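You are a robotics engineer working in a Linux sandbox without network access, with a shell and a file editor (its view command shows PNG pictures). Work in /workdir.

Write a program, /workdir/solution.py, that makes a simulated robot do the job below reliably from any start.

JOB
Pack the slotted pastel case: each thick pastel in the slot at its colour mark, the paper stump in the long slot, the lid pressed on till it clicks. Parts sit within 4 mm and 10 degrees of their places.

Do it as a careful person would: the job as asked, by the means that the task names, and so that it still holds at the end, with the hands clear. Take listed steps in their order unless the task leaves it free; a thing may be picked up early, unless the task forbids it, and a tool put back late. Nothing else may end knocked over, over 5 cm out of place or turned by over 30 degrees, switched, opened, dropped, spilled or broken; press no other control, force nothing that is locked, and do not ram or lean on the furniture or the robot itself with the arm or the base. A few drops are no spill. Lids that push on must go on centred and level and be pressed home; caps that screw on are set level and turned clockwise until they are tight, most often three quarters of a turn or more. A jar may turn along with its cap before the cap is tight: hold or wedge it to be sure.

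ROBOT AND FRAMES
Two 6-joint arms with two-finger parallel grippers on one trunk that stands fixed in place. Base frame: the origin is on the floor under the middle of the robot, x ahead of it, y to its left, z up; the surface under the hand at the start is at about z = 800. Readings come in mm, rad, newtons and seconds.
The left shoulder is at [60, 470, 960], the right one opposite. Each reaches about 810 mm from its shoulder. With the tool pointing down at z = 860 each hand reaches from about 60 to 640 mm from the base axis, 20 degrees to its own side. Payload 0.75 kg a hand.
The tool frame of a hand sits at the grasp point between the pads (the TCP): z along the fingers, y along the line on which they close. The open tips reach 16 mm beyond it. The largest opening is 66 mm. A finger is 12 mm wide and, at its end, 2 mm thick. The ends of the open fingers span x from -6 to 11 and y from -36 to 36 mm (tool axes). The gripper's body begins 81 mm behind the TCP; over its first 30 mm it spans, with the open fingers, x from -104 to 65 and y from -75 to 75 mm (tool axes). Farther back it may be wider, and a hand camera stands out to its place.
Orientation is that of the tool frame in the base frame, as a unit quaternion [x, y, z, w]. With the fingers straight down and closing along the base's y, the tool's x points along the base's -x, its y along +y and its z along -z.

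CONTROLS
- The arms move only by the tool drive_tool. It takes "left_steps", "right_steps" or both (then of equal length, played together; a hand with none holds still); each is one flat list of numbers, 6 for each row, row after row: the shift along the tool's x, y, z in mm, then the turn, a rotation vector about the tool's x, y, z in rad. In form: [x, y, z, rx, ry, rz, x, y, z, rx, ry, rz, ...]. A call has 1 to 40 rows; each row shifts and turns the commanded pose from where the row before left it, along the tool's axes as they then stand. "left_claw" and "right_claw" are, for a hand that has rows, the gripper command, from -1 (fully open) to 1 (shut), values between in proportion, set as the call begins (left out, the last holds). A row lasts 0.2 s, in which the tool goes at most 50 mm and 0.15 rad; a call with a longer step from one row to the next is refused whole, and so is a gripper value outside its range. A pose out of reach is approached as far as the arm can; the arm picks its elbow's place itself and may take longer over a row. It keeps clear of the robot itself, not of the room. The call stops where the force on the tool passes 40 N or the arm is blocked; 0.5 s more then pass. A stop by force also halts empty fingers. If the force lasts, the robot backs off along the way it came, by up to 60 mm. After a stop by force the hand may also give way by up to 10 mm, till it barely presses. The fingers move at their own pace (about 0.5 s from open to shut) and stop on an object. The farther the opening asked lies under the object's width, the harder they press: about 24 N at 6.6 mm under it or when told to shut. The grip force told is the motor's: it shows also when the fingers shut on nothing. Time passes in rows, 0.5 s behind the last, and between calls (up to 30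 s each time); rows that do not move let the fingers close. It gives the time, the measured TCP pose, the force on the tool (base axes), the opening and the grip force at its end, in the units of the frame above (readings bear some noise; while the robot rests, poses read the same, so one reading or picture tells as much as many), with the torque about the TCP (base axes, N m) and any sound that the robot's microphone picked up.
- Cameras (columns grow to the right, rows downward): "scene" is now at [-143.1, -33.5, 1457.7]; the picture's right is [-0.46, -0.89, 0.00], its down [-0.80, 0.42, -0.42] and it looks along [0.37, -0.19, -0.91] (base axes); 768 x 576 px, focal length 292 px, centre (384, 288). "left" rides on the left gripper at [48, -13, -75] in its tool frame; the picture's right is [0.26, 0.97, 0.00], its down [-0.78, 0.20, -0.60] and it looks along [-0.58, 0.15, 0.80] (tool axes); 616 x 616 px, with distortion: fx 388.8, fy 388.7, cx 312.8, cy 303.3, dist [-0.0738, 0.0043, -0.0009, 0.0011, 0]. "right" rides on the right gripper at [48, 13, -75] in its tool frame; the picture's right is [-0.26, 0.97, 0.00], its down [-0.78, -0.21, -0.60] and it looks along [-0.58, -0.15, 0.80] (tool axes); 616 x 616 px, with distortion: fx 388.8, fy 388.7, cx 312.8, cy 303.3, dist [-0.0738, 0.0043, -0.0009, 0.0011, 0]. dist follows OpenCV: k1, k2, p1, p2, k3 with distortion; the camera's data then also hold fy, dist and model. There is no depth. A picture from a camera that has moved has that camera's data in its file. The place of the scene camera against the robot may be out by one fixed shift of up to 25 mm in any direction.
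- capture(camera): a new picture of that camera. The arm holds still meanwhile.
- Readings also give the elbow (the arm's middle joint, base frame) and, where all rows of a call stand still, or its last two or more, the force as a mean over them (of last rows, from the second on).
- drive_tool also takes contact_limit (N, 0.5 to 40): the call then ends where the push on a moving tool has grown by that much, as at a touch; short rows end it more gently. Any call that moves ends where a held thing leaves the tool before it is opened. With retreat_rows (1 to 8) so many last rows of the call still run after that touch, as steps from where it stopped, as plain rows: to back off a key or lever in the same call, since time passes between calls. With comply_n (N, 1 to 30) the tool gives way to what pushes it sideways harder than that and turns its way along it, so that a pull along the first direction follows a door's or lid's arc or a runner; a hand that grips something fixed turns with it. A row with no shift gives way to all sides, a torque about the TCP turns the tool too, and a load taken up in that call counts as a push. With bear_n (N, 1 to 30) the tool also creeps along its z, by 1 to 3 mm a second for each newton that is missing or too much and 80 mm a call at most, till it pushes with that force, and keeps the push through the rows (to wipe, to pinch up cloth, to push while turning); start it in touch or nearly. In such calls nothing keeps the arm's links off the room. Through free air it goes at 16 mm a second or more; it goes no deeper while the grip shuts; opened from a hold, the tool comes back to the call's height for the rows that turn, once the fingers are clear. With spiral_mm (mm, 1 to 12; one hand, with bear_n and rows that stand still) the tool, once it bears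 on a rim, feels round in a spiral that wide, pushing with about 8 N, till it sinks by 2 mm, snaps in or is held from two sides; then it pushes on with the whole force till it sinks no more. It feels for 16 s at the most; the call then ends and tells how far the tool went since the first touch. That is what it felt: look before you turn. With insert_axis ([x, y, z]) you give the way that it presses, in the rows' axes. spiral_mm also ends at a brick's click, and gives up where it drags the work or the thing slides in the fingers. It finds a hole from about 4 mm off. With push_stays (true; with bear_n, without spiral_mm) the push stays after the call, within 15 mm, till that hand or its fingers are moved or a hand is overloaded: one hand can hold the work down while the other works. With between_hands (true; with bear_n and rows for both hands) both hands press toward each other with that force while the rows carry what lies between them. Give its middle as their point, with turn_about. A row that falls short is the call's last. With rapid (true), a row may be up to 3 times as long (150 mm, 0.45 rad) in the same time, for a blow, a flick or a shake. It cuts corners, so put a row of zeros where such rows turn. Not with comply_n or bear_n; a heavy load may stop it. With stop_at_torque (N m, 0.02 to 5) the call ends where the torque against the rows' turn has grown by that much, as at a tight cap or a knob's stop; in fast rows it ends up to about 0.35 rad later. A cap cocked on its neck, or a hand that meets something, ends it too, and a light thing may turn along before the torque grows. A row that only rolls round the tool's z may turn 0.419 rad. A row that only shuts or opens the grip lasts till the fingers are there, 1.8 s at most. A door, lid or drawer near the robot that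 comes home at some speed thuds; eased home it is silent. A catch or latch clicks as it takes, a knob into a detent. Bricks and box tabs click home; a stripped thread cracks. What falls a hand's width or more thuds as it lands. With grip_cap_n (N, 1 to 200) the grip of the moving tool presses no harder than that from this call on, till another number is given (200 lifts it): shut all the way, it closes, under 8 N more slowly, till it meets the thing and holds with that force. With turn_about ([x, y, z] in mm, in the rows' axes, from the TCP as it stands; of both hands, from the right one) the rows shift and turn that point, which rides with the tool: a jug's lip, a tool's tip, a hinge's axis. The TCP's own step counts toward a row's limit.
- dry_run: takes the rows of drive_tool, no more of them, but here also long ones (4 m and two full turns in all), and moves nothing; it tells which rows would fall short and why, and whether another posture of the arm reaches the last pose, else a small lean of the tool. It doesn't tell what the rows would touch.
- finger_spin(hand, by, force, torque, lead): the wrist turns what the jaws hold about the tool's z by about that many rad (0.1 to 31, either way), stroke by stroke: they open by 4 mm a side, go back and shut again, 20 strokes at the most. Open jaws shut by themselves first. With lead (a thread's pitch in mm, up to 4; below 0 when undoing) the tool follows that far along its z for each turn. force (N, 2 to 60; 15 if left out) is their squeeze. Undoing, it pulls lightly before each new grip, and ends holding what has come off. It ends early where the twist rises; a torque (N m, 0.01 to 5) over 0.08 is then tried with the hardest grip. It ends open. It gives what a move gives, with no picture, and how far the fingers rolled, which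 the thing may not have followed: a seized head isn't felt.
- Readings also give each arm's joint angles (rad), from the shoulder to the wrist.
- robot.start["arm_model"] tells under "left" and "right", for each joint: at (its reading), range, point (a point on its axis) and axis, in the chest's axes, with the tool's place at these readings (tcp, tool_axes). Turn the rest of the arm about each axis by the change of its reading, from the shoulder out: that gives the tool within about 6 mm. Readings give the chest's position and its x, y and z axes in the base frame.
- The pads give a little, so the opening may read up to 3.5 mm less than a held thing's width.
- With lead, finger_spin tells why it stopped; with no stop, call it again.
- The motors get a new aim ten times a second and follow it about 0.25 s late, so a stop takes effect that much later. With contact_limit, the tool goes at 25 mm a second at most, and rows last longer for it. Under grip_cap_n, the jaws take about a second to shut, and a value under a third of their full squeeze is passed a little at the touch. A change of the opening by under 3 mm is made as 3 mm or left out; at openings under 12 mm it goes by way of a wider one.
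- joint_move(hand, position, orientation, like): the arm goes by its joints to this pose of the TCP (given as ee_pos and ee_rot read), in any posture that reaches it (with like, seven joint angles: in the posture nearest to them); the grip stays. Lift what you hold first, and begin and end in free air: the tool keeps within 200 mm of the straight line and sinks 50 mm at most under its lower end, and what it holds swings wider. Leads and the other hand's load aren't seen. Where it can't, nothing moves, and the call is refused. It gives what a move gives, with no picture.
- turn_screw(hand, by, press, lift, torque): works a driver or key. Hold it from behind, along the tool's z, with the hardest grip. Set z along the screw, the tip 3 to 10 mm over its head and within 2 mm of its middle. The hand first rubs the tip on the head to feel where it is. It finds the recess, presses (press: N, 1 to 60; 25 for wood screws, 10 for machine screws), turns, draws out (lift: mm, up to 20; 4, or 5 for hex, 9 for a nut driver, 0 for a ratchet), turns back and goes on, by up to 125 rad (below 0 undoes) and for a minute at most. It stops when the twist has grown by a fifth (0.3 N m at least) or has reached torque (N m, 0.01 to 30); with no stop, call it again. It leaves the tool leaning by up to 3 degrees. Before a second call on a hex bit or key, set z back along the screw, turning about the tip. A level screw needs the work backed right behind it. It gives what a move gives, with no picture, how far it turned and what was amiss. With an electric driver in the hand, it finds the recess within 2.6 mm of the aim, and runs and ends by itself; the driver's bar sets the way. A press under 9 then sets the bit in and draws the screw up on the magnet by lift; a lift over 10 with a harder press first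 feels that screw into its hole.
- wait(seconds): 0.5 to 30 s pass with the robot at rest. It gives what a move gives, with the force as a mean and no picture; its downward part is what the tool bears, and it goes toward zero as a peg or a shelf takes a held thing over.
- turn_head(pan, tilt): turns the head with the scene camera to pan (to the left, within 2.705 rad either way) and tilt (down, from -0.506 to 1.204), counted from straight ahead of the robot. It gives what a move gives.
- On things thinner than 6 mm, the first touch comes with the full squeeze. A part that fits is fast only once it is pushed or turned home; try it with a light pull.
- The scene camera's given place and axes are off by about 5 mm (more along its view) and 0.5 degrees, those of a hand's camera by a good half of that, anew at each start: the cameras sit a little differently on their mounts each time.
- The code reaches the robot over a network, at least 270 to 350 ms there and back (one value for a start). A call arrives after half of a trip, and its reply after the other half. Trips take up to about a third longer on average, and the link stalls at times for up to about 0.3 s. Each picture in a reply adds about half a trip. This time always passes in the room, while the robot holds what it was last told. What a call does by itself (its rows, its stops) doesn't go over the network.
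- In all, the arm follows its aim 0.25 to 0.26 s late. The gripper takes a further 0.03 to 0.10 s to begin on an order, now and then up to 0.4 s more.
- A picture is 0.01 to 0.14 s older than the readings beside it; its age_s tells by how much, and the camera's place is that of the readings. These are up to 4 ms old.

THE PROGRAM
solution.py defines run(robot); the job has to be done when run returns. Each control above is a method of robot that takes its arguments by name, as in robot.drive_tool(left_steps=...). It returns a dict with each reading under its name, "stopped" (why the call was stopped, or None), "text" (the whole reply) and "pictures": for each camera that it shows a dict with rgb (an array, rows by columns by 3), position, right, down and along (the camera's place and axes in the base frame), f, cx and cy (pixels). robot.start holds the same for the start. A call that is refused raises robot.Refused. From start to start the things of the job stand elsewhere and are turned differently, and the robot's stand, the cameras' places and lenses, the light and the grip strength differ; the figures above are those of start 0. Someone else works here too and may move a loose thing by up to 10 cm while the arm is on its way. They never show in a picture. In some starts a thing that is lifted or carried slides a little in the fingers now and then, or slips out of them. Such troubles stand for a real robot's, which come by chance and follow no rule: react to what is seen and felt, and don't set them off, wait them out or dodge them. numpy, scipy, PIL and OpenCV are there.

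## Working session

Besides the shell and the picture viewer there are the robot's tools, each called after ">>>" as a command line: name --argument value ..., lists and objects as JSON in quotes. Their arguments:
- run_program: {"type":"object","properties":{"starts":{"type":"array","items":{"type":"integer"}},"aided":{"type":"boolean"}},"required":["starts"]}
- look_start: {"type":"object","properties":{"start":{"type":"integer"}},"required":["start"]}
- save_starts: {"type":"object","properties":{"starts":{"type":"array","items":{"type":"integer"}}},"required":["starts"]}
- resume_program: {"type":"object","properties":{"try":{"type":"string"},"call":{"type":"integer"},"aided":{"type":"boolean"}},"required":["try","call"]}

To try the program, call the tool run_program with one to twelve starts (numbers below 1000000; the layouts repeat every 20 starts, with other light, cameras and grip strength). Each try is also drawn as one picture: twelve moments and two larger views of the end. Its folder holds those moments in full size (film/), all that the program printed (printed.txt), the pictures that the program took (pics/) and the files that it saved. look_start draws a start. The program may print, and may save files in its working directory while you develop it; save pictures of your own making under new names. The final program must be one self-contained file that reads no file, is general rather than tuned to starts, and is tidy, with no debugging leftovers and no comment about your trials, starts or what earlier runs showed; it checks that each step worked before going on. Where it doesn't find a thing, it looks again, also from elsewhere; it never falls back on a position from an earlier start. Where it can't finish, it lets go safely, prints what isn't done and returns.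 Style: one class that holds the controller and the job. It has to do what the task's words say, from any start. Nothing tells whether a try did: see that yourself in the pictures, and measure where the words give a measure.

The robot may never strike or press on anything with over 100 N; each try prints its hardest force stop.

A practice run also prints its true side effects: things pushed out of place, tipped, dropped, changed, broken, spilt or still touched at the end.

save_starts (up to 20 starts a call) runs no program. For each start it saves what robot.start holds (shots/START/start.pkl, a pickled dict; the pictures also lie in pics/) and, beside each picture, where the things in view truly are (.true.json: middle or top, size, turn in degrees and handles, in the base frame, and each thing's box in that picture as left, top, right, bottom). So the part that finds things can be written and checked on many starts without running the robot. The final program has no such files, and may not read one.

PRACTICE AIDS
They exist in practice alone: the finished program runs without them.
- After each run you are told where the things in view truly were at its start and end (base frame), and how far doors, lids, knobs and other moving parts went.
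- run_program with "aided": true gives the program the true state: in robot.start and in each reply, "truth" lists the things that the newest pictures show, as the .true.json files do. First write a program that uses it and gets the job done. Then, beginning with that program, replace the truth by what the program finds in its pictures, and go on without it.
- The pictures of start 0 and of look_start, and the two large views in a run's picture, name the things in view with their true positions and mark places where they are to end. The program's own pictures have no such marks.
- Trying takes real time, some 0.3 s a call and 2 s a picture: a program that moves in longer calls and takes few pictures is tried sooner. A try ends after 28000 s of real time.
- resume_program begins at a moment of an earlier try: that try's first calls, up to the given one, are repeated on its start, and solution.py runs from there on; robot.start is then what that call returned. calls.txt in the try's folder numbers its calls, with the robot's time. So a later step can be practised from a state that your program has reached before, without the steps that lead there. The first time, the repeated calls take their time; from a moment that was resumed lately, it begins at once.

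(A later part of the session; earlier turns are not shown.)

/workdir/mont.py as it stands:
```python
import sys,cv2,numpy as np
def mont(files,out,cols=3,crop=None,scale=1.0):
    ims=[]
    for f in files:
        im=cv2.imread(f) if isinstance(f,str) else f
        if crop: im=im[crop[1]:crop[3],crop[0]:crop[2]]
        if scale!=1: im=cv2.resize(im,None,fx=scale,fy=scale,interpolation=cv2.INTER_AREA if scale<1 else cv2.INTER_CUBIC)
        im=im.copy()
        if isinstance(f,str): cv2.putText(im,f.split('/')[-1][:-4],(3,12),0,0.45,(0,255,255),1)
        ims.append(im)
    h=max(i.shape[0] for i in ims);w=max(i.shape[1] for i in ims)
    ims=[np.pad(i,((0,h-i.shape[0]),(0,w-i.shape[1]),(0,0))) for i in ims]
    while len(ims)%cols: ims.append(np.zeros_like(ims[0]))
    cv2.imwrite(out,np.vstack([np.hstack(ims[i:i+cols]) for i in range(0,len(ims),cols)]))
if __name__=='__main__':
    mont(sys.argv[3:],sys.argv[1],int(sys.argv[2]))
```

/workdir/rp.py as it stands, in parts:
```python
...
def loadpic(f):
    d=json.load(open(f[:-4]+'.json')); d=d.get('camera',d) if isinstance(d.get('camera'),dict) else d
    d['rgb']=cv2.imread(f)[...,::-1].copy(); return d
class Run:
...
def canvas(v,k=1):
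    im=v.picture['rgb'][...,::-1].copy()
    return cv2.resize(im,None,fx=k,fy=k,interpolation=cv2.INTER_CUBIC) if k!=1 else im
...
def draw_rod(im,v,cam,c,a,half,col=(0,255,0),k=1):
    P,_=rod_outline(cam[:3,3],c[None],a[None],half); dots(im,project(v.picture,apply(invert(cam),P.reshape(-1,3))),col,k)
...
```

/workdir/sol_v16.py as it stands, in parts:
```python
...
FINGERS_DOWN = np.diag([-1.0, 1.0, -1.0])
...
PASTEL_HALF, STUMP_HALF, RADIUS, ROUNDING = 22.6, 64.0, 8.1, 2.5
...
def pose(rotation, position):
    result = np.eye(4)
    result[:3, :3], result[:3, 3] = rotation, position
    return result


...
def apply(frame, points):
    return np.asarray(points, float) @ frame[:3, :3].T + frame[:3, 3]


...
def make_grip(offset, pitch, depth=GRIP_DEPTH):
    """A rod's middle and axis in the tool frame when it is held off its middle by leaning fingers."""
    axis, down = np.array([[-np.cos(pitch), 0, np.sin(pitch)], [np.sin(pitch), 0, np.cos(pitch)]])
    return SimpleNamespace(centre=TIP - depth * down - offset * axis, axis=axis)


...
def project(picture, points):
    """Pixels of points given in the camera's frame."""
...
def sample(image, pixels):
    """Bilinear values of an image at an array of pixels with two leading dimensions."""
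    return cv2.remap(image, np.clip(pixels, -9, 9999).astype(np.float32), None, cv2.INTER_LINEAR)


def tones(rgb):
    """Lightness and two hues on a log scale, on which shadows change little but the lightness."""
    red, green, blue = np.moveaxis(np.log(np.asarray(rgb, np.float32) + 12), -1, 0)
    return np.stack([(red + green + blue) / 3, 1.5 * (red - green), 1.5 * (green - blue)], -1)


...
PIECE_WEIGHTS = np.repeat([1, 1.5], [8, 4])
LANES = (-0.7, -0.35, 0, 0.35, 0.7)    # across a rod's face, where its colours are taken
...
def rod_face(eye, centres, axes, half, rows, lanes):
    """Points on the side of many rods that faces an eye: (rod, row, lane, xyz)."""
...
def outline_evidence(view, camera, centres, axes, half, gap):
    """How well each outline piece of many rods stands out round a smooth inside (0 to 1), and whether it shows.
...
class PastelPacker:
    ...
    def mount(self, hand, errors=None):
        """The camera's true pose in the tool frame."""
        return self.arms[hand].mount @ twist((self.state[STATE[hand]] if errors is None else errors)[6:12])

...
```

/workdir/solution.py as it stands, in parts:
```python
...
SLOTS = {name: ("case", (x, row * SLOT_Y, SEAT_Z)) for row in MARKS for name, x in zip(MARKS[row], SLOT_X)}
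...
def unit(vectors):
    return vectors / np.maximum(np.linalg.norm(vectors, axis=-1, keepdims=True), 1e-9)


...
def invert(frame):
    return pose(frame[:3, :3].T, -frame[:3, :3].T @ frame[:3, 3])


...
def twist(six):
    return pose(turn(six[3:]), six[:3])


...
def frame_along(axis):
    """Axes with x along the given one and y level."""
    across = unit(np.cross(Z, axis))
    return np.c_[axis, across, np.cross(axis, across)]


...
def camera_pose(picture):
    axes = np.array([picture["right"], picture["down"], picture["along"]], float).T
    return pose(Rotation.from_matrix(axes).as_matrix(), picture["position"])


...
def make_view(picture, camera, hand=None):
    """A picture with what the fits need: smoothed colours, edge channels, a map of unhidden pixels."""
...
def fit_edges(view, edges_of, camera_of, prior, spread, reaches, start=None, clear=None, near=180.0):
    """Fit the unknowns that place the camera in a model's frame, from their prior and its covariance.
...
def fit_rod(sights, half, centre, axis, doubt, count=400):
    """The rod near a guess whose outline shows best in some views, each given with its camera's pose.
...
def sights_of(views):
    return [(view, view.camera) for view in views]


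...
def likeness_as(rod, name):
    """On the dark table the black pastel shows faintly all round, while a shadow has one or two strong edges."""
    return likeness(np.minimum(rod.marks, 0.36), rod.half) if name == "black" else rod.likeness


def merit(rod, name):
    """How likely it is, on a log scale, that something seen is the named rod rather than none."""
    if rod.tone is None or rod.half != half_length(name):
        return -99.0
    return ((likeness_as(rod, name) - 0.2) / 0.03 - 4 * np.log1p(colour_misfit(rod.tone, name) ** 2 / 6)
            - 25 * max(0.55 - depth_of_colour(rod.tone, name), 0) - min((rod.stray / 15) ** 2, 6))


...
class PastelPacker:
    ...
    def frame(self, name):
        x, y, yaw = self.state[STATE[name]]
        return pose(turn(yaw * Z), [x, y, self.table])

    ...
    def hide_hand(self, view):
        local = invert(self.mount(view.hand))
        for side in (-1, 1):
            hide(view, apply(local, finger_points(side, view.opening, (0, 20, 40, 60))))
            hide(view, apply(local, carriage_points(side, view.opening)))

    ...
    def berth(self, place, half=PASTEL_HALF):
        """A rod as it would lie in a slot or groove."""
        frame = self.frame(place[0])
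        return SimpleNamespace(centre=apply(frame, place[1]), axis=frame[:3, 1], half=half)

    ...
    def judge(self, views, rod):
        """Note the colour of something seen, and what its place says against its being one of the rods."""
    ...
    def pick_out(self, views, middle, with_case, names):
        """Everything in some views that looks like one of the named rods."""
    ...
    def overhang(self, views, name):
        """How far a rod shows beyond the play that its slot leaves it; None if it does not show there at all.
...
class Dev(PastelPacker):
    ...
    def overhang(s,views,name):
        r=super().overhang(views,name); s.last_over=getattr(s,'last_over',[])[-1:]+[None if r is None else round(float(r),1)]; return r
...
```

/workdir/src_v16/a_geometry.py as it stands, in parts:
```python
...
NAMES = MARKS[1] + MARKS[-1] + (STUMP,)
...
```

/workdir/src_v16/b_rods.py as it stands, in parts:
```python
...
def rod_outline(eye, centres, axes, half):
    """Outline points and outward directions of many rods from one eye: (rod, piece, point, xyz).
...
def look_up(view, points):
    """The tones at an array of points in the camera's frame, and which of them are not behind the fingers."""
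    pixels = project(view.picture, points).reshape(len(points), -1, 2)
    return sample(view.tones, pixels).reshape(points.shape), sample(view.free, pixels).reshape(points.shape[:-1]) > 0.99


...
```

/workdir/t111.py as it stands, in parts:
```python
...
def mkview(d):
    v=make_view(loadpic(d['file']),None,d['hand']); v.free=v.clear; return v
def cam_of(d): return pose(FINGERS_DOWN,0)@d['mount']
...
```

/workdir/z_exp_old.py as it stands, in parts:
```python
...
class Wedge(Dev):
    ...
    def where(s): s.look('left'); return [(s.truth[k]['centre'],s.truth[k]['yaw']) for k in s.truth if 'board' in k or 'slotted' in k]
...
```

View /workdir/pics/m.png

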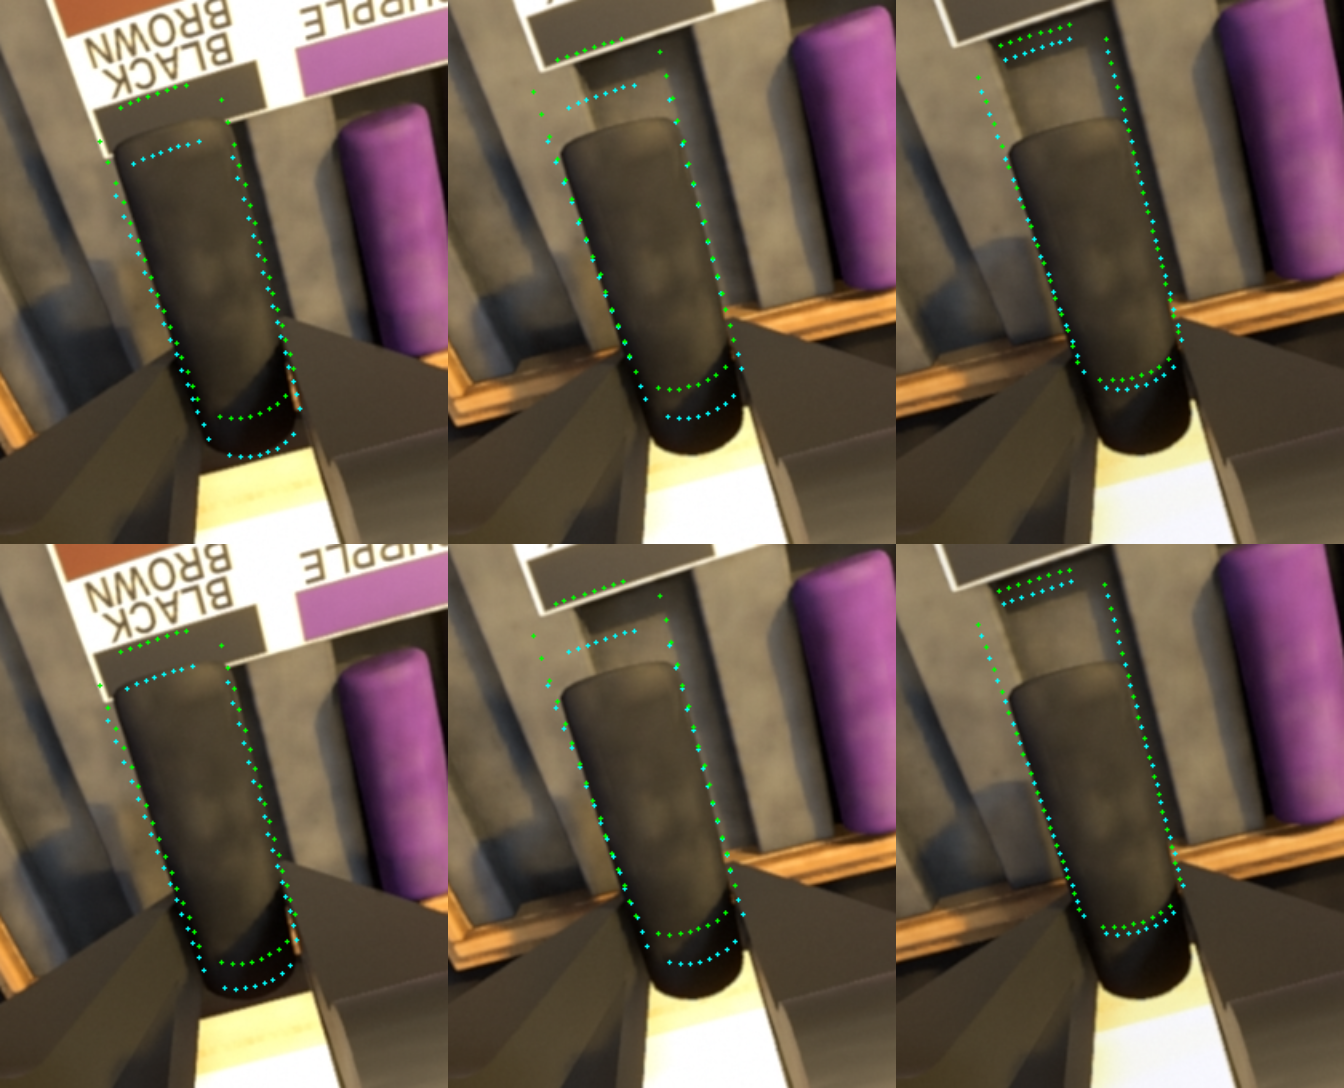

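```bash
cd /workdir && cat t106.py t107.py mm.py; cat runs/018_start223/printed.txt | head -30; ls runs/018_start223 runs/018_start223/pics | head -20; ls runs/018_start223/pics | wc -l
```

```text
"""Rectified top view of the open case just before the lid is taken, for runs without a log."""
from rp import *
import sys,glob
from multiprocessing import Pool
def fit_case(f):
    pic=loadpic(f); v=make_view(pic,camera_pose(pic)); c=v.camera; aim=c[:3,3]+c[:3,2]*(810-c[2,3])/c[2,2]
    best=None
    for _,x,y,yaw in match_plan(v,'case',np.r_[aim[:2],800.],(140,140),count=2):
        F=pose(turn(yaw*Z),[x,y,800])
        fit=fit_edges(v,case_edges,lambda a:invert(F@twist(a))@c,np.zeros(6),np.diag(np.square((12,12,12,.06,.06,.08))),(30,20,12,8,5,3))
        if label_runs_right(v,fit.camera) and (best is None or fit.count>best.count): best=fit
    return v,best
def job(d):
    fs=sorted(glob.glob(d+'/pics/*right.png'),key=lambda f:int(os.path.basename(f).split('_')[0]))
    for f in fs[::-1][14:24]:
        v,fit=fit_case(f)
        if fit and fit.sides==4 and fit.count>.7*fit.shown: break
    v.camera=fit.camera; k=2.2
    im=top_view(v,np.eye(4),SEAT_Z+3,(140,78),1/k)[0][::-1,:,::-1].clip(0,255).astype(np.uint8).copy()
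    for n in NAMES:
        x,y,_=SLOTS[n][1]; h=half_length(n)
        for s in(-1,1): cv2.line(im,(int((x+140-13)*k),int((78-y-s*h)*k)),(int((x+140-9)*k),int((78-y-s*h)*k)),(0,255,0),1)
    cv2.putText(im,d[-3:]+' '+os.path.basename(f)[:4],(5,14),0,.5,(0,255,255),2); return im
ds=sorted(glob.glob(f'runs/{sys.argv[1]}_*'))
with Pool(2) as p: ims=p.map(job,ds,1)
ims+=[0*ims[0]]*(-len(ims)%3)
cv2.imwrite('pics/m.png',np.vstack([np.hstack(ims[i:i+3]) for i in range(0,len(ims),3)]))
from rp import *
import sys,glob
d=sys.argv[1]; a,b=int(sys.argv[2]),int(sys.argv[3])
fs=sorted(glob.glob(d+'/pics/*.png'),key=lambda f:int(os.path.basename(f).split('_')[0]))
out=[]
for f in fs:
    n=int(os.path.basename(f).split('_')[0])
    if a<=n<=b:
        j=json.load(open(f[:-4]+'.json')); j=j.get('camera',j) if isinstance(j.get('camera'),dict) else j
        p=np.array(j['position']); out.append(f"{n}{os.path.basename(f).split('_')[1][0]}({p[0]:.0f},{p[1]:.0f},{p[2]-800:.0f})")
print(' '.join(out))
import sys,glob
from mont import mont
d=sorted(glob.glob(f'runs/*start{sys.argv[1]}'))[-1]
fs=[glob.glob(f'{d}/pics/{int(n):03d}_*.png')[0] for n in sys.argv[4:]]
mont(fs,'pics/m.png',int(sys.argv[2]),scale=float(sys.argv[3]))
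Setback: the black pastel does not seem to lie in its slot.
Setback: the black pastel has got out of reach.
Setback: the left hand missed the black pastel.
Setback: the right hand missed the black pastel.
Setback: the cream pastel has slid too far to be handed over.
The case is packed and shut.
runs/018_start223:
calls.txt
film
film.png
pics
printed.txt
solution.py

runs/018_start223/pics:
000_left.json
000_left.png
000_right.json
000_right.png
000_scene.json
000_scene.png
004_scene.json
004_scene.png
006_right.json
006_right.png
009_right.json
862
```

```bash
cd /workdir && python3 t107.py runs/018_start223 430 800 | fold -w 220
```

```text
434r(493,-196,136) 436r(505,-199,134) 438r(510,-197,129) 456r(511,-201,135) 458r(487,-252,160) 460r(493,-206,171) 462r(466,-166,153) 467r(424,-131,246) 469r(426,-242,183) 471r(429,-169,188) 473r(423,-116,183) 475r(410,-6
2,178) 478r(469,-100,154) 480r(481,-165,168) 482r(501,-236,186) 484r(487,-251,162) 486r(494,-206,173) 488r(464,-165,154) 491l(411,168,252) 493l(348,60,251) 495l(426,88,248) 497l(474,103,238) 500l(513,251,243) 502l(450,24
3,250) 504l(350,244,255) 506l(390,254,156) 508l(406,301,170) 511l(391,351,161) 514r(424,-128,246) 516r(349,-66,243) 518r(421,-87,234) 520r(470,-109,196) 522r(502,-245,230) 524r(460,-224,254) 526r(369,-216,254) 530l(413,-
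2,122) 532l(453,28,144) 534l(470,40,150) 536l(445,18,129) 538l(457,15,121) 543r(423,-129,249) 545r(430,-220,186) 547r(434,-148,191) 549r(433,-85,186) 551r(423,-36,183) 553r(480,-73,170) 555r(496,-140,180) 557r(509,-212,1
84) 560r(486,-251,161) 562r(494,-206,172) 564r(464,-165,154) 567l(413,165,252) 569l(336,92,254) 571l(411,120,246) 573l(457,141,221) 575l(503,284,248) 577l(442,274,253) 579l(341,277,256) 582l(506,68,99) 584l(535,110,115) 
586l(557,134,130) 588l(492,59,100) 590l(521,100,118) 592l(545,122,128) 595r(425,-129,249) 597r(368,-22,251) 599r(431,-54,235) 601r(476,-79,213) 603r(510,-214,234) 605r(471,-192,255) 607r(380,-186,256) 611l(502,67,98) 613
l(534,108,118) 615l(555,131,128) 617l(412,169,250) 619l(339,248,255) 621l(441,244,254) 623l(493,256,244) 625l(526,422,254) 627l(438,426,252) 629l(340,428,257) 633r(426,-425,252) 635r(368,-314,253) 637r(469,-317,253) 639r
(530,-322,249) 641r(541,-499,248) 643r(467,-495,247) 645r(367,-494,252) 647r(439,-472,174) 649r(453,-426,183) 651r(435,-377,168) 653r(436,-496,171) 656r(448,-446,182) 658r(430,-398,167) 660r(438,-484,172) 662r(451,-434,1
83) 664r(433,-388,165) 667l(507,98,77) 669l(512,66,71) 685r(421,-127,247) 687r(427,-232,187) 689r(430,-160,186) 691r(428,-95,185) 694r(411,-51,174) 696r(477,-82,169) 698r(490,-149,170) 700r(504,-224,187) 702r(487,-251,16
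0) 704r(495,-206,172) 706r(465,-164,153) 709l(410,167,249) 711l(341,77,252) 713l(415,100,244) 715l(462,122,222) 717l(508,263,248) 719l(445,255,254) 721l(343,257,253) 725r(423,-130,247) 727r(352,-49,244) 729r(425,-73,239)
 731r(470,-94,209) 733r(504,-227,231) 735r(461,-208,252) 737r(375,-200,252) 739r(411,-212,164) 741r(426,-164,171) 743r(403,-119,153) 745r(408,-249,161) 747r(422,-201,171) 749r(405,-153,155) 751r(415,-177,160) 754r(428,-1
29,172) 756r(394,-92,152) 758r(494,-90,166) 760r(470,-78,154) 762r(430,-46,134) 764r(415,-106,162) 766r(414,-74,171) 768r(377,-42,152) 770r(409,-143,160) 772r(420,-98,172) 774r(382,-68,150) 777l(410,167,250) 779l(344,228
,252) 781l(442,223,253) 783l(493,241,246) 785l(530,405,253) 787l(445,408,251) 789l(343,408,255) 792l(311,219,153) 794l(329,268,165) 796l(314,316,156) 798l(515,182,122) 800l(544,226,142)
```

```bash
cd /workdir && python3 mm.py 223 3 0.75 458 460 462 514 520 522
```

```text
Traceback (most recent call last):
  File "/workdir/mm.py", line 4, in <module>
    fs=[glob.glob(f'{d}/pics/{int(n):03d}_*.png')[0] for n in sys.argv[4:]]
        ~~~~~~~~~~~~~~~~~~~~~~~~~~~~~~~~~~~~~~~~~^^^
IndexError: list index out of range
```

View /workdir/pics/m.png

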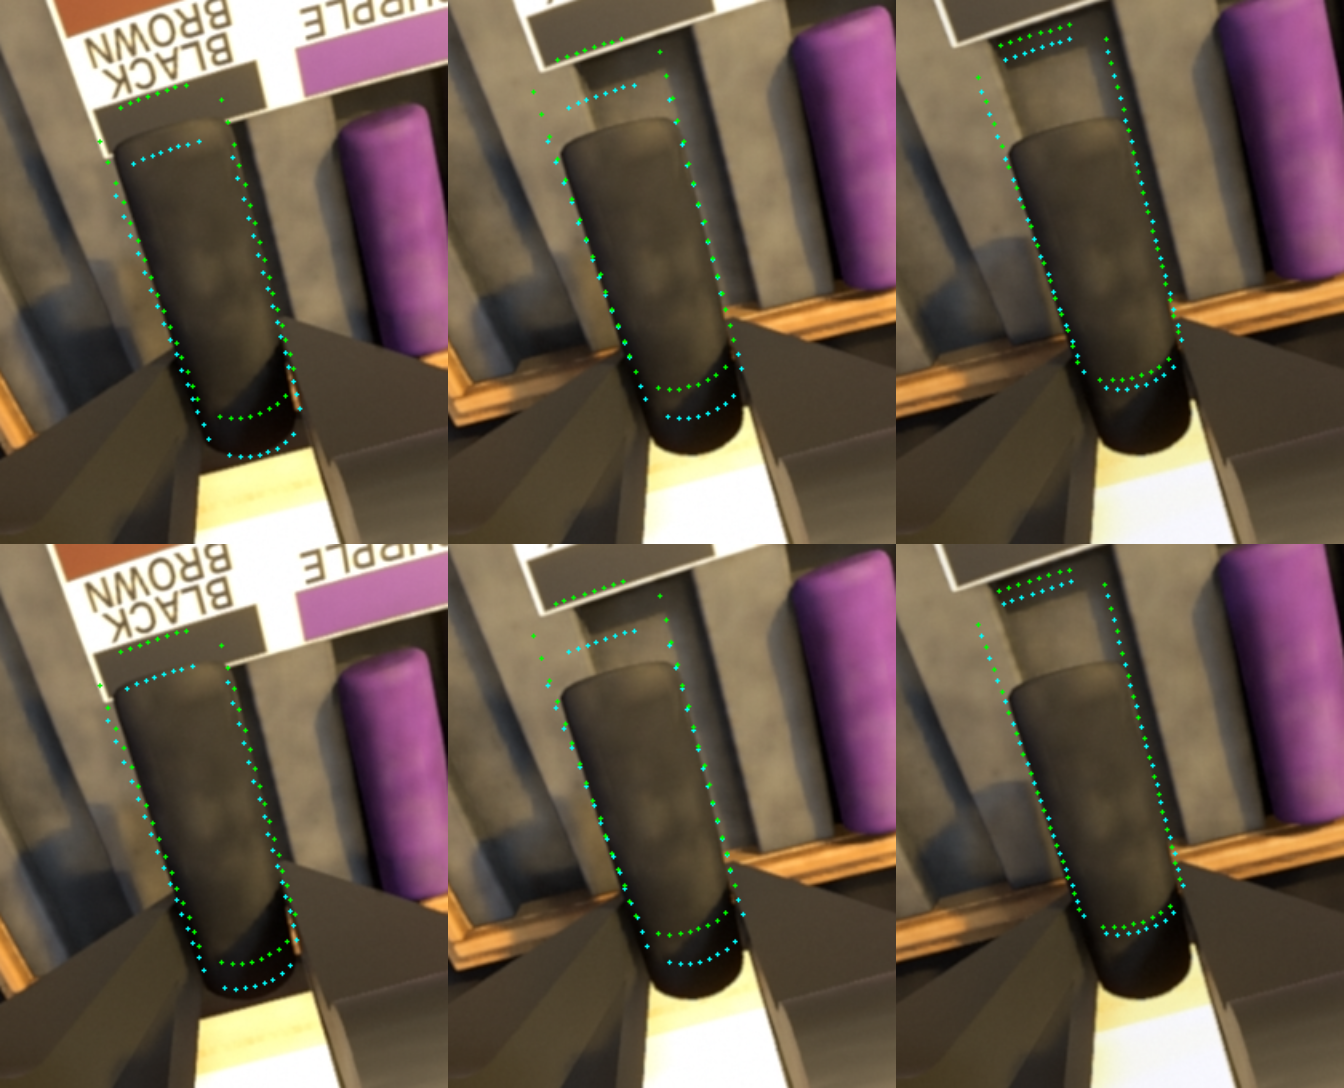

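```bash
cd /workdir && cat > mm.py <<'EOF'
import sys,glob,os
from mont import mont
d='runs/'+sys.argv[1] if os.path.isdir('runs/'+sys.argv[1]) else sorted(glob.glob(f'runs/*start{sys.argv[1]}'))[-1]
fs=[glob.glob(f'{d}/pics/{int(n):03d}_*.png')[0] for n in sys.argv[4:]]
mont(fs,'pics/m.png',int(sys.argv[2]),scale=float(sys.argv[3]))
EOF
python3 mm.py 018_start223 3 0.72 458 460 462 514 520 522 && echo ok
```

```text
ok
```

View /workdir/pics/m.png

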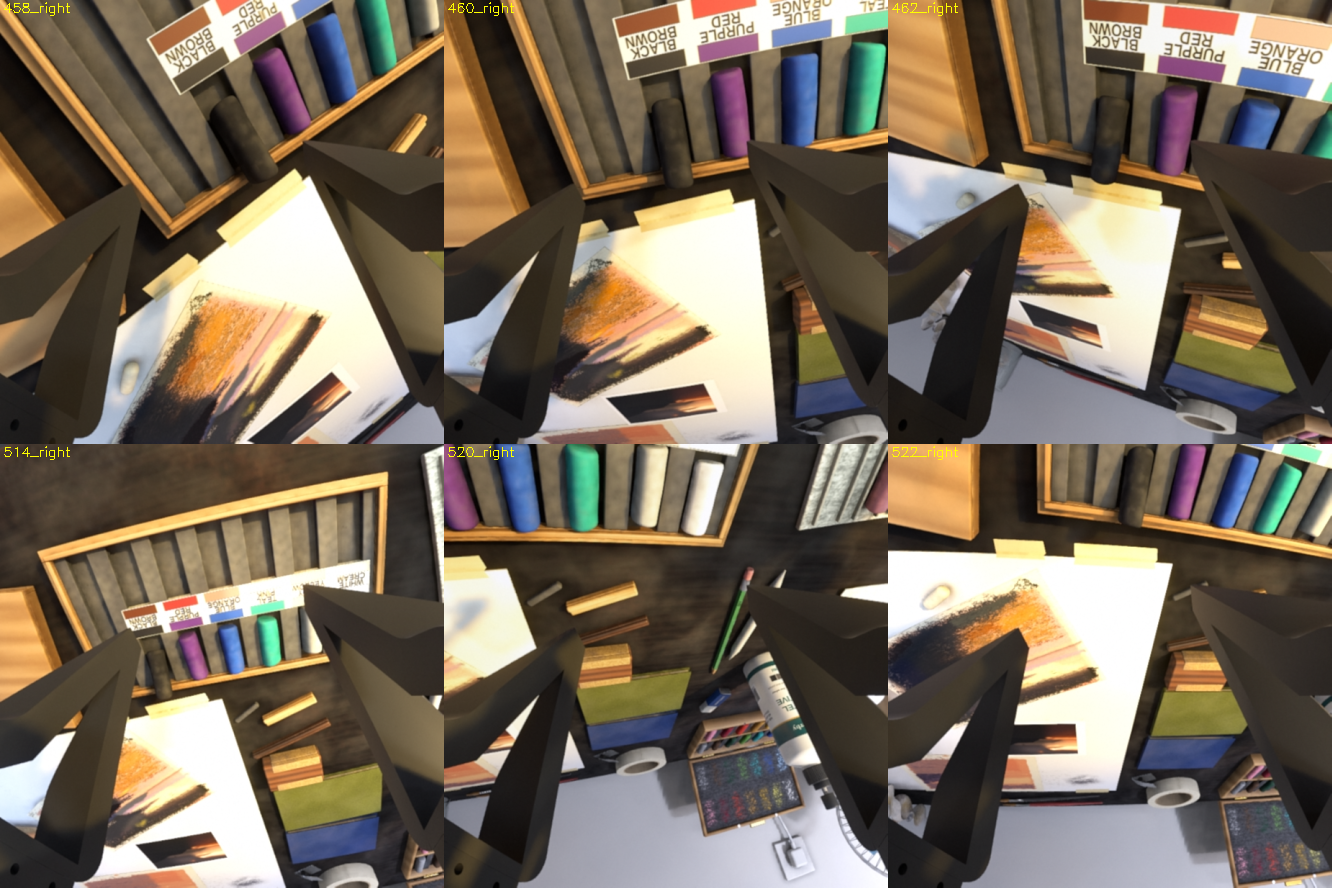

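```bash
cd /workdir && cat > t113.py <<'EOF'
from rp import *
import solution as S
cv2.setNumThreads(1)
r=Run('019_start223'); p=r.p; r.view(93); p.rods=[]
d='runs/018_start223/pics/'
def view(n,F=None):
    f=glob.glob(f'{d}{n}_*.png')[0]; pic=loadpic(f); v=make_view(pic,camera_pose(pic),'right'); v.opening=66; p.hide_hand(v)
    v.free=v.clear.copy(); v.near_free=cv2.dilate(v.clear,np.ones((25,25))); c=v.camera; best=None
    F=p.frame('case')
    for dx,dy in product((0,-10,10),repeat=2):
        fit=fit_edges(v,case_edges,lambda a:invert(F@twist(a))@c,np.zeros(6),np.diag(np.square((12,12,12,.06,.06,.08))),(30,20,12,8,5,3),(dx,dy,0,0,0,0))
        if best is None or fit.count>best.count: best=fit
    v.camera=F@best.camera; print(n,best.count,best.shown,end='; '); return v
close=[view(n) for n in (458,460,462)]; rows=[view(n) for n in (469,471,473,475,478,480,482)]; sv=[view(n) for n in (516,518,520,522,524,526)]
print()
pickle.dump((close,rows,sv),open('v223.pkl','wb'))
EOF
OMP_NUM_THREADS=1 timeout 400 python3 t113.py; cat b_v16.txt
```

```text
458 115 119; 460 117 121; 462 135 138; 469 115 119; 471 207 210; 473 215 215; 475 166 166; 478 99 99; 480 122 125; 482 132 136; 516 199 199; 518 199 204; 520 55 55; 522 73 74; 524 185 188; 526 210 213; 
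```

```bash
cd /workdir && cat > t114.py <<'EOF'
from rp import *
import solution as S
cv2.setNumThreads(1)
r=Run('019_start223'); p=r.p; r.view(93); p.rods=[]
close,rows,sv=pickle.load(open('v223.pkl','rb'))
name='black'; berth=p.berth(SLOTS[name]); fr=frame_along(berth.axis)
def show(tag,rod,views):
    p.judge(views,rod); print(tag,(rod.centre-berth.centre)@fr,'tilt',round(np.degrees(np.arcsin(rod.axis[2]))),'like %.2f as %.2f merit %.1f'%(rod.likeness,likeness_as(rod,name),merit(rod,name)),(rod.marks*100).round(),None if rod.tone is None else (rod.tone*100).round())
for tag,views in (('close',close),('rows',rows),('survey',sv)):
    print(tag,p.overhang(views,name))
    for along in (0,-6,6,-12,12,-18,18):
        rise=np.clip(along*.8,-6.5,6.5); doubt=1.5
        c,a=berth.centre+along*berth.axis+abs(rise)*Z,unit(berth.axis+rise/berth.half*Z)
        show(f'  {along:+3d}',fit_rod(sights_of(views),berth.half,c,a,(2.5,1.5,doubt,1/berth.half,doubt/berth.half),300),views)
seen=p.pick_out(sv,p.frame('case')[:3,3],True,['black'])
for rod in sorted(seen,key=lambda r:-merit(r,name))[:5]: show('pick',rod,sv)
for rod in seen:
    if np.linalg.norm(rod.centre-berth.centre)<22: show('near',rod,sv)
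EOF
OMP_NUM_THREADS=1 timeout 500 python3 t114.py; cat b_v16.txt
```

```text
close 6.075026495192526
   +0 [ 1.7 -1.2 -2.1] tilt 0 like 0.28 as 0.28 merit 1.9 [28. 35. 40. 13.] [-149.    1.  -25.  -94.]
   -6 [-2.5  0.5  3.7] tilt -18 like 0.31 as 0.29 merit 2.5 [38. 30. 46. 13.] [-139.    3.  -22.  -92.]
   +6 [ 8.8 -0.3  9.1] tilt 6 like 0.34 as 0.34 merit 3.9 [36. 31. 34. 36.] [-144.    0.  -31.  -92.]
  -12 [-11.5   0.2   3.8] tilt -11 like 0.29 as 0.28 merit 2.4 [34. 25. 45. 16.] [-130.    4.  -14.  -85.]
  +12 [9.3 0.  7.3] tilt 14 like 0.32 as 0.32 merit 3.2 [38. 32. 25. 33.] [-142.    0.  -31.  -92.]
  -18 [-11.5   0.2   3.6] tilt -11 like 0.29 as 0.28 merit 2.4 [34. 26. 45. 16.] [-130.    4.  -14.  -85.]
  +18 [9.6 0.  6.9] tilt 15 like 0.31 as 0.31 merit 2.9 [38. 32. 21. 34.] [-142.    0.  -31.  -92.]
rows 6.872016751352248
   +0 [-2.4  1.7  2.1] tilt -8 like 0.26 as 0.25 merit 1.4 [35. 22. 43. 11.] [-134.    2.  -16. -100.]
   -6 [-3.3  0.5  3.1] tilt -12 like 0.28 as 0.27 merit 2.0 [32. 32. 42. 10.] [-137.    0.  -23. -101.]
   +6 [10.5 -0.1  6.8] tilt 13 like 0.36 as 0.33 merit 3.8 [32. 40. 26. 47.] [-135.    3.  -23.  -91.]
  -12 [-3.8  1.2  1.3] tilt -20 like 0.28 as 0.27 merit 2.1 [34. 31. 39. 11.] [-137.    1.  -19. -102.]
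  +12 [10.6 -0.1  6.5] tilt 13 like 0.36 as 0.33 merit 3.9 [33. 40. 25. 46.] [-135.    3.  -24.  -91.]
  -18 [-11.3   0.7   2.6] tilt -18 like 0.26 as 0.25 merit 1.5 [27. 27. 38. 14.] [-135.    1.  -18.  -94.]
  +18 [10.8 -0.2  6.4] tilt 14 like 0.36 as 0.33 merit 3.8 [33. 40. 24. 46.] [-136.    3.  -24.  -91.]
survey 7.106124573286374
   +0 [-1.6  2.4  1.3] tilt -10 like 0.30 as 0.28 merit 2.6 [44. 26. 37. 15.] [-124.    4.  -11.  -92.]
   -6 [-1.9  2.4  1.6] tilt -11 like 0.30 as 0.28 merit 2.6 [43. 26. 38. 15.] [-124.    4.  -11.  -92.]
   +6 [10.3 -0.1  6.8] tilt 11 like 0.36 as 0.35 merit 4.5 [38. 37. 30. 40.] [-136.    3.  -26.  -87.]
  -12 [-8.3  1.6  4.8] tilt -29 like 0.28 as 0.28 merit 2.3 [39. 28. 28. 17.] [-130.    3.  -20.  -94.]
  +12 [10.5 -0.   6.6] tilt 13 like 0.36 as 0.34 merit 4.3 [38. 38. 28. 40.] [-135.    3.  -26.  -87.]
  -18 [-12.1   2.1   3.1] tilt -17 like 0.24 as 0.24 merit 1.2 [38. 17. 36. 13.] [-135.    4.  -12. -100.]
  +18 [10.7 -0.1  6.4] tilt 13 like 0.36 as 0.34 merit 4.2 [38. 39. 27. 39.] [-136.    3.  -26.  -87.]
pick [ 81.5 264.7  -8.9] tilt -7 like 0.39 as 0.30 merit 2.2 [49. 59. 14. 33.] [-114.   17.   19.  -95.]
pick [ 51.9  59.4 -10.7] tilt 2 like 0.31 as 0.27 merit 1.3 [56. 23. 34. 16.] [-134.   21.   17. -117.]
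pick [ 97.4 283.5  -8.5] tilt -4 like 0.39 as 0.31 merit 1.2 [54. 47. 34. 19.] [-104.    5.    2.   22.]
pick [57.2 56.7 -8.3] tilt 1 like 0.27 as 0.26 merit 1.1 [18. 25. 39. 33.] [-131.   20.   18. -113.]
pick [ 88.  265.3  -9. ] tilt 0 like 0.34 as 0.28 merit 0.9 [45. 55. 10. 29.] [-123.   17.   20.  -98.]
near [-11.2 -18.4   0.8] tilt 5 like 0.37 as 0.29 merit -99.0 [50. 54. 19. 23.] None
near [-1.7 16.8  1.1] tilt -5 like 0.42 as 0.36 merit -99.0 [56. 40. 37. 34.] None
```

```bash
cd /workdir && cat > hv.py <<'EOF'
from sol_v16 import *
def make(shades,black_only=False):
    def fit(views, camera, half, centre, axis):
        views=views if isinstance(views,list) else [views]
        face = apply(invert(camera), rod_face(camera[:3, 3], centre[None], axis[None], 0.75 * half, 8, LANES))
        for view in views:
            view.free = view.near_free = np.ones_like(view.free)
            colours = sample(view.rgb, project(view.picture, face[0])).reshape(-1, 3)
            view.palette = tones(np.vstack([shade * colours for shade in shades]))
        sights=[(view,camera) for view in views]
        fits = [fit_rod(sights, half, centre, axis, (1.5, 0.5, 0.8, 0.01, 0.02))]
        fits += [fit_rod(sights, half, centre + slide * axis, axis, (2.0, 0.5, 0.8, 0.01, 0.05), 250)
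                 for slide in (0, -5, 5, -10, 10, -15, 15)]
        centres, axes = (np.array([getattr(fit, part) for fit in fits]) for part in ("centre", "axis"))
        ev=[outline_evidence(view, camera, centres, axes, half, 0.5) for view in views]
        evidence, shown = np.mean([e[0] for e in ev],0), ev[0][1]
        gain = np.where(shown, evidence, 0.3) - np.where(shown[0], evidence[0], 0.6)
        gain = np.where(shown & shown[0], gain, np.minimum(gain, 0) * (shown | shown[0])) * PIECE_WEIGHTS
        slide, sides, ends = abs((centres - centre) @ axis), gain[:, :8].sum(1), gain[:, 8:].sum(1)
        gain = ends + np.where(slide > 3, np.minimum(sides, 0), sides)
        gain[1:] -= 0.55 + 0.03 * slide[1:]
        r=fits[gain.argmax()]; r.gains=gain; r.slides=(centres - centre) @ axis; r.ev=evidence
        return r
    return fit
plain=make((1,)); half_=make((1,.5)); deep=make((1,.5,.25))
EOF
cat > t115.py <<'EOF'
from rp import *
import hv
cv2.setNumThreads(1)
r=Run('019_start223'); p=r.p; r.view(92); cam=pose(FINGERS_DOWN,0)@p.mount('right')
def V(n):
    v=make_view(loadpic(f'runs/018_start223/pics/{n}_right.png'),None,'right'); v.free=v.clear; return v
vs={n:V(n) for n in (434,436,438)}
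for nm in ('plain','half_','deep'):
    for ns in ((434,),(436,),(438,),(434,436),(434,438)):
        out=[]
        for sh in (11.5,14,18.5,24):
            g=make_grip(sh,0,7); s=getattr(hv,nm)([vs[n] for n in ns],cam,PASTEL_HALF,FINGERS_DOWN@g.centre,FINGERS_DOWN@g.axis)
            out.append('%.1f>%.1f(%.1f)'%(g.centre[0],(FINGERS_DOWN@s.centre)[0],s.gains.max()))
        print(nm,ns,*out,flush=True)
EOF
OMP_NUM_THREADS=1 timeout 560 python3 t115.py; cat b_v16.txt
```

```text
plain (434,) 14.6>21.8(0.4) 17.1>21.4(0.0) 21.6>22.5(0.0) 27.1>22.6(0.0)
plain (436,) 14.6>17.6(1.1) 17.1>17.7(1.0) 21.6>25.6(1.0) 27.1>18.2(0.2)
plain (438,) 14.6>17.4(0.0) 17.1>17.8(0.0) 21.6>18.2(0.0) 27.1>28.8(0.0)
plain (434, 436) 14.6>18.0(0.1) 17.1>17.6(0.0) 21.6>22.4(0.2) 27.1>22.5(0.0)
plain (434, 438) 14.6>17.4(0.0) 17.1>18.2(0.0) 21.6>22.3(0.0) 27.1>26.2(0.0)
half_ (434,) 14.6>17.8(0.0) 17.1>21.4(0.0) 21.6>22.6(0.0) 27.1>22.6(0.0)
half_ (436,) 14.6>17.5(1.1) 17.1>17.4(0.0) 21.6>27.0(0.1) 27.1>25.7(0.0)
half_ (438,) 14.6>17.3(0.0) 17.1>17.9(0.0) 21.6>18.1(0.0) 27.1>28.2(0.0)
half_ (434, 436) 14.6>17.2(0.0) 17.1>17.7(0.2) 21.6>22.6(0.0) 27.1>22.5(0.0)
half_ (434, 438) 14.6>17.5(0.0) 17.1>18.2(0.0) 21.6>18.0(0.0) 27.1>25.9(0.0)
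deep (434,) 14.6>22.5(0.1) 17.1>21.3(0.0) 21.6>22.5(0.0) 27.1>22.5(0.0)
deep (436,) 14.6>17.5(1.1) 17.1>17.6(0.0) 21.6>18.1(0.0) 27.1>18.0(0.1)
deep (438,) 14.6>17.3(0.0) 17.1>17.9(0.0) 21.6>18.2(0.0) 27.1>28.1(0.0)
deep (434, 436) 14.6>17.2(0.0) 17.1>18.0(0.0) 21.6>22.4(0.2) 27.1>22.6(0.0)
deep (434, 438) 14.6>17.5(0.0) 17.1>18.2(0.0) 21.6>22.4(1.1) 27.1>25.8(0.0)
```

```bash
cd /workdir && cat > t116.py <<'EOF'
exec(open('t115.py').read().split("for nm in")[0])
for nm in ('plain','deep'):
    for n in (434,436,438):
        g=make_grip(18.5,0,7); s=getattr(hv,nm)([vs[n]],cam,PASTEL_HALF,FINGERS_DOWN@g.centre,FINGERS_DOWN@g.axis)
        print(nm,n)
        for sl,ga,ev in zip(s.slides,s.gains,s.ev): print('   %.1f %.2f'%(21.6-sl,ga),(ev*100).round().astype(int))
EOF
OMP_NUM_THREADS=1 timeout 560 python3 t116.py; cat b_v16.txt
```

```text
plain 434
   22.5 0.00 [45 69 63 33 29 78 75 60 51 63 18 36]
   22.4 -0.01 [44 72 65 34 56 77 74 65 63 65 20 33]
   22.6 -0.61 [43 73 64 31 62 78 76 68 42 38 23 32]
   21.4 -0.52 [53 73 63 32 30 73 73 67 65 55 19 22]
   30.7 -2.27 [ 1 63 68 55 31 16 73 43 37 32 53 16]
   13.2 -1.93 [55 72 22 16 53 68 36 42 45 13 49 43]
   30.8 -2.04 [ 3 69 70 54 29 31 73 46 34 31 56 16]
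   12.8 -1.14 [75 69 27 26 78 71 54 52 48  8 50 40]
plain 436
   20.0 0.00 [41 73 74 17 14 73 50 27  8  3 17 24]
   18.8 0.30 [65 74 54 17 37 74 63 38 13  8 17 40]
   25.6 1.00 [20 74 74 36  3 70 74 55 54 38 43 28]
   17.9 0.85 [30 48 64 13 10 53 48 50 54 76 16 40]
   31.2 0.03 [11 51 79 60  1 30 75 58 27 40 37  8]
   17.3 0.57 [39 68 56 13 23 68 39 47 42 46 20 37]
   32.6 0.67 [ 5 48 74 67  1 25 75 76 63 51 18 23]
   13.7 -0.10 [71 76 33  5 60 68 47 40 39 13 15 30]
plain 438
   18.2 0.00 [43 59 56 14 12 43 44 39 41 60 16 31]
   18.2 -0.49 [54 61 52 13 34 65 48 46 51 61 16 30]
   28.4 -0.36 [25 58 67 45  2 48 67 61 49 54 62  9]
   18.0 -0.37 [46 58 56 11 31 67 49 44 55 64 16 32]
   29.1 -0.29 [25 66 66 37  2 40 71 60 32 74 61 13]
   17.4 -0.74 [55 64 41 14 37 70 47 44 50 39 22 31]
   36.1 -1.60 [51 28 67 68 42  4 67 51  0 27 10 36]
   14.3 -1.40 [56 65 45  3 60 61 54 40 33 12 25 34]
deep 434
   22.5 0.00 [44 73 66 39 57 78 73 65 52 56 34 36]
   22.4 -0.61 [44 73 64 36 56 78 64 68 54 56 36 38]
   22.6 -1.03 [43 73 66 41 63 78 75 60 36 45 32 32]
   21.4 -0.97 [51 74 62 40 23 71 64 66 67 55 37 21]
   31.0 -3.15 [ 5 63 70 52 31 23 71 49 35 31 32 12]
   13.2 -2.39 [63 69 28 17 61 68 43 25 45 13 51 43]
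   34.6 -3.71 [ 6 33 73 68 32 18 82 65 31  1 15 25]
   12.8 -1.66 [74 68 31 27 76 71 57 50 47  8 52 42]
deep 436
   18.1 0.00 [60 71 60 19 36 75 61 45 39 67 19 40]
   18.2 -0.51 [65 74 52 20 40 75 61 46 46 70 21 37]
   25.6 -0.73 [19 73 74 39  3 67 76 49 62 43 44 29]
   17.8 -0.75 [49 71 49 21 21 74 65 46 52 75 21 32]
   31.3 -1.90 [14 50 79 61  1 39 74 65 36 53 27  6]
   17.4 -0.51 [57 75 53 20 37 71 57 55 52 69 23 32]
   34.5 -3.04 [ 1 33 78 74  0 21 81 69 26  1 18 20]
   13.1 -1.99 [78 74 29 28 72 70 50 57 48 16  2 19]
deep 438
   18.2 0.00 [55 62 53 18 29 70 56 43 37 57 19 32]
   18.1 -0.71 [47 62 51 19 19 56 44 41 55 66 20 32]
   27.9 -0.53 [28 75 61 26  4 76 63 55 34 48 54 22]
   17.9 -0.63 [42 61 51 18 22 59 43 41 60 66 19 33]
   31.0 -1.87 [26 46 71 22  2 43 71 59 30 25 35 15]
   17.5 -0.63 [44 62 45 18 33 70 49 41 57 52 21 33]
   35.7 -2.08 [ 6 30 66 68 45  6 73 39  0 65  9 37]
   14.3 -1.27 [59 66 54  6 59 46 61 49 32 12 27 40]
```

```bash
cd /workdir && cat > t117.py <<'EOF'
from t111 import *
rng=np.random.default_rng(0); rows=[]
sel=[d for d in D if d['after'] and d['name']!='stump' and abs(along(d,d['after']['centre']))<2]
steps=np.arange(-5,5.01,.25)
for i in rng.permutation(len(sel))[:400]:
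    d=sel[i]; v=mkview(d); cam=cam_of(d); c,a=FINGERS_DOWN@d['after']['centre'],FINGERS_DOWN@d['after']['axis']
    v.free=np.ones_like(v.free); loc=invert(cam)
    P,O=rod_outline(0,np.float32(apply(loc,c+np.outer(steps,a))),np.float32(np.tile(loc[:3,:3]@a,(len(steps),1))),PASTEL_HALF)
    px=lambda Q: sample(v.rgb,project(v.picture,Q).reshape(len(Q),-1,2)).reshape(*Q.shape)
    con=np.linalg.norm((px(P+.3*O)-px(P-.3*O)).mean(2),axis=-1)
    near,far=con[:,8:10].mean(1),con[:,10:].mean(1)
    if near.max()>25 and far.max()>20: rows.append((steps[near.argmax()],steps[far.argmax()],d['after']['centre'][0],np.degrees(np.arcsin(d['after']['axis'][2])),NAMES.index(d['name']),d['after']['centre'][2]-d['true'][2]))
R=np.array(rows); np.set_printoptions(precision=2)
print(len(R),'near',np.percentile(R[:,0],[10,25,50,75,90]),'far',np.percentile(R[:,1],[10,25,50,75,90]))
for lo,hi in((-20,-3),(-3,9),(9,30)):
    m=(R[:,2]>lo)&(R[:,2]<hi); print(lo,hi,m.sum(),np.median(R[m,0]),np.percentile(R[m,1],[25,50,75]),np.median(R[m,5]))
for k in range(12):
    m=R[:,4]==k
    if m.sum(): print(NAMES[k],m.sum(),np.median(R[m,0]),np.percentile(R[m,1]-R[m,0],[25,50,75]))
EOF
OMP_NUM_THREADS=1 timeout 560 python3 t117.py; cat b_v16.txt
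```

```text
349 near [-3.5  -0.5  -0.25  0.25  0.5 ] far [-0.25  0.25  0.5   1.    1.25]
-20 -3 159 0.0 [0.25 0.5  1.  ] -0.13037520606838449
-3 9 36 -0.25 [0.   0.38 0.75] -0.2011548567127468
9 30 154 -0.5 [0.25 0.5  1.  ] 0.1692632565094092
white 46 -0.5 [0.31 1.   1.25]
grey 27 0.0 [-0.25  0.    0.38]
teal 27 -0.25 [0.38 0.75 1.75]
blue 31 0.0 [0.25 0.5  1.  ]
purple 23 -0.25 [0.   0.5  2.12]
black 32 0.0 [0.25 0.5  1.75]
cream 23 0.0 [0.   0.5  1.25]
yellow 31 -0.5 [0.5  1.   1.38]
pink 32 -0.5 [0.5  0.75 1.25]
orange 26 0.0 [0.75 0.75 1.  ]
red 23 -0.5 [-0.25  1.25  4.88]
brown 28 0.25 [0.   0.62 3.06]
```

```bash
cd /workdir && cat > t118.py <<'EOF'
exec(open('t115.py').read().split("for nm in")[0])
ims=[]; np.set_printoptions(precision=2)
for n in (434,436,438):
    v=vs[n]; g=make_grip(14,0,7); s=hv.deep([vs[436]],cam,PASTEL_HALF,FINGERS_DOWN@g.centre,FINGERS_DOWN@g.axis) if n==434 else s
    hv.deep([v],cam,PASTEL_HALF,s.centre,s.axis)
    print(FINGERS_DOWN@s.centre,FINGERS_DOWN@s.axis)
    loc=invert(cam); P,O=rod_outline(0,np.float32(apply(loc,s.centre[None])),np.float32((loc[:3,:3]@s.axis)[None]),PASTEL_HALF)
    for k in (-3,-2,-1.2,-.5,0,.5,1.2,2): print(k,look_up(v,P+k*O)[0][0,8:].mean(1).ravel())
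    im=canvas(v,4); draw_rod(im,v,cam,s.centre,s.axis,PASTEL_HALF,k=4); ims.append((255*(im[280:1300,800:1440]/255.)**.6).astype(np.uint8))
cv2.imwrite('pics/m.png',cv2.resize(np.hstack(ims),None,fx=.75,fy=.75,interpolation=cv2.INTER_AREA))
EOF
OMP_NUM_THREADS=1 timeout 560 python3 t118.py | head -20
```

```text
[17.55  0.16  9.83] [-1.   -0.01 -0.01]
-3 [4.43 0.22 0.43 4.26 0.19 0.34 3.   0.37 0.21 3.39 0.19 0.07]
-2 [4.48 0.22 0.43 4.29 0.19 0.35 2.99 0.4  0.26 3.32 0.24 0.13]
-1.2 [4.49 0.22 0.45 4.31 0.2  0.34 2.97 0.47 0.31 3.3  0.3  0.17]
-0.5 [4.5  0.21 0.45 4.29 0.2  0.34 2.97 0.51 0.38 3.28 0.34 0.22]
0 [4.43 0.21 0.4  4.23 0.19 0.33 2.99 0.53 0.41 3.28 0.37 0.26]
0.5 [4.45 0.19 0.33 4.4  0.18 0.28 3.04 0.54 0.43 3.26 0.43 0.3 ]
1.2 [4.46 0.18 0.31 4.43 0.18 0.3  3.33 0.48 0.46 3.24 0.51 0.41]
2 [4.46 0.19 0.33 4.44 0.18 0.3  3.83 0.37 0.41 3.71 0.42 0.42]
[17.55  0.16  9.83] [-1.   -0.01 -0.01]
-3 [4.46 0.22 0.43 4.3  0.19 0.33 3.21 0.35 0.48 3.52 0.19 0.19]
-2 [4.51 0.22 0.43 4.33 0.2  0.34 3.2  0.4  0.61 3.51 0.24 0.26]
-1.2 [4.53 0.22 0.44 4.34 0.2  0.34 3.22 0.45 0.7  3.51 0.29 0.33]
-0.5 [4.53 0.22 0.46 4.33 0.19 0.34 3.27 0.51 0.8  3.5  0.36 0.41]
0 [4.57 0.22 0.46 4.33 0.21 0.39 3.31 0.52 0.91 3.5  0.4  0.5 ]
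0.5 [4.72 0.21 0.43 4.75 0.19 0.38 3.51 0.47 0.95 3.51 0.46 0.6 ]
1.2 [4.71 0.21 0.43 4.79 0.2  0.4  4.14 0.31 0.88 3.6  0.47 0.94]
2 [4.68 0.2  0.41 4.81 0.19 0.41 5.33 0.04 0.49 5.1  0.09 0.54]
[17.55  0.16  9.83] [-1.   -0.01 -0.01]
-3 [4.41 0.22 0.42 4.24 0.18 0.34 3.15 0.37 0.47 3.44 0.19 0.21]
```

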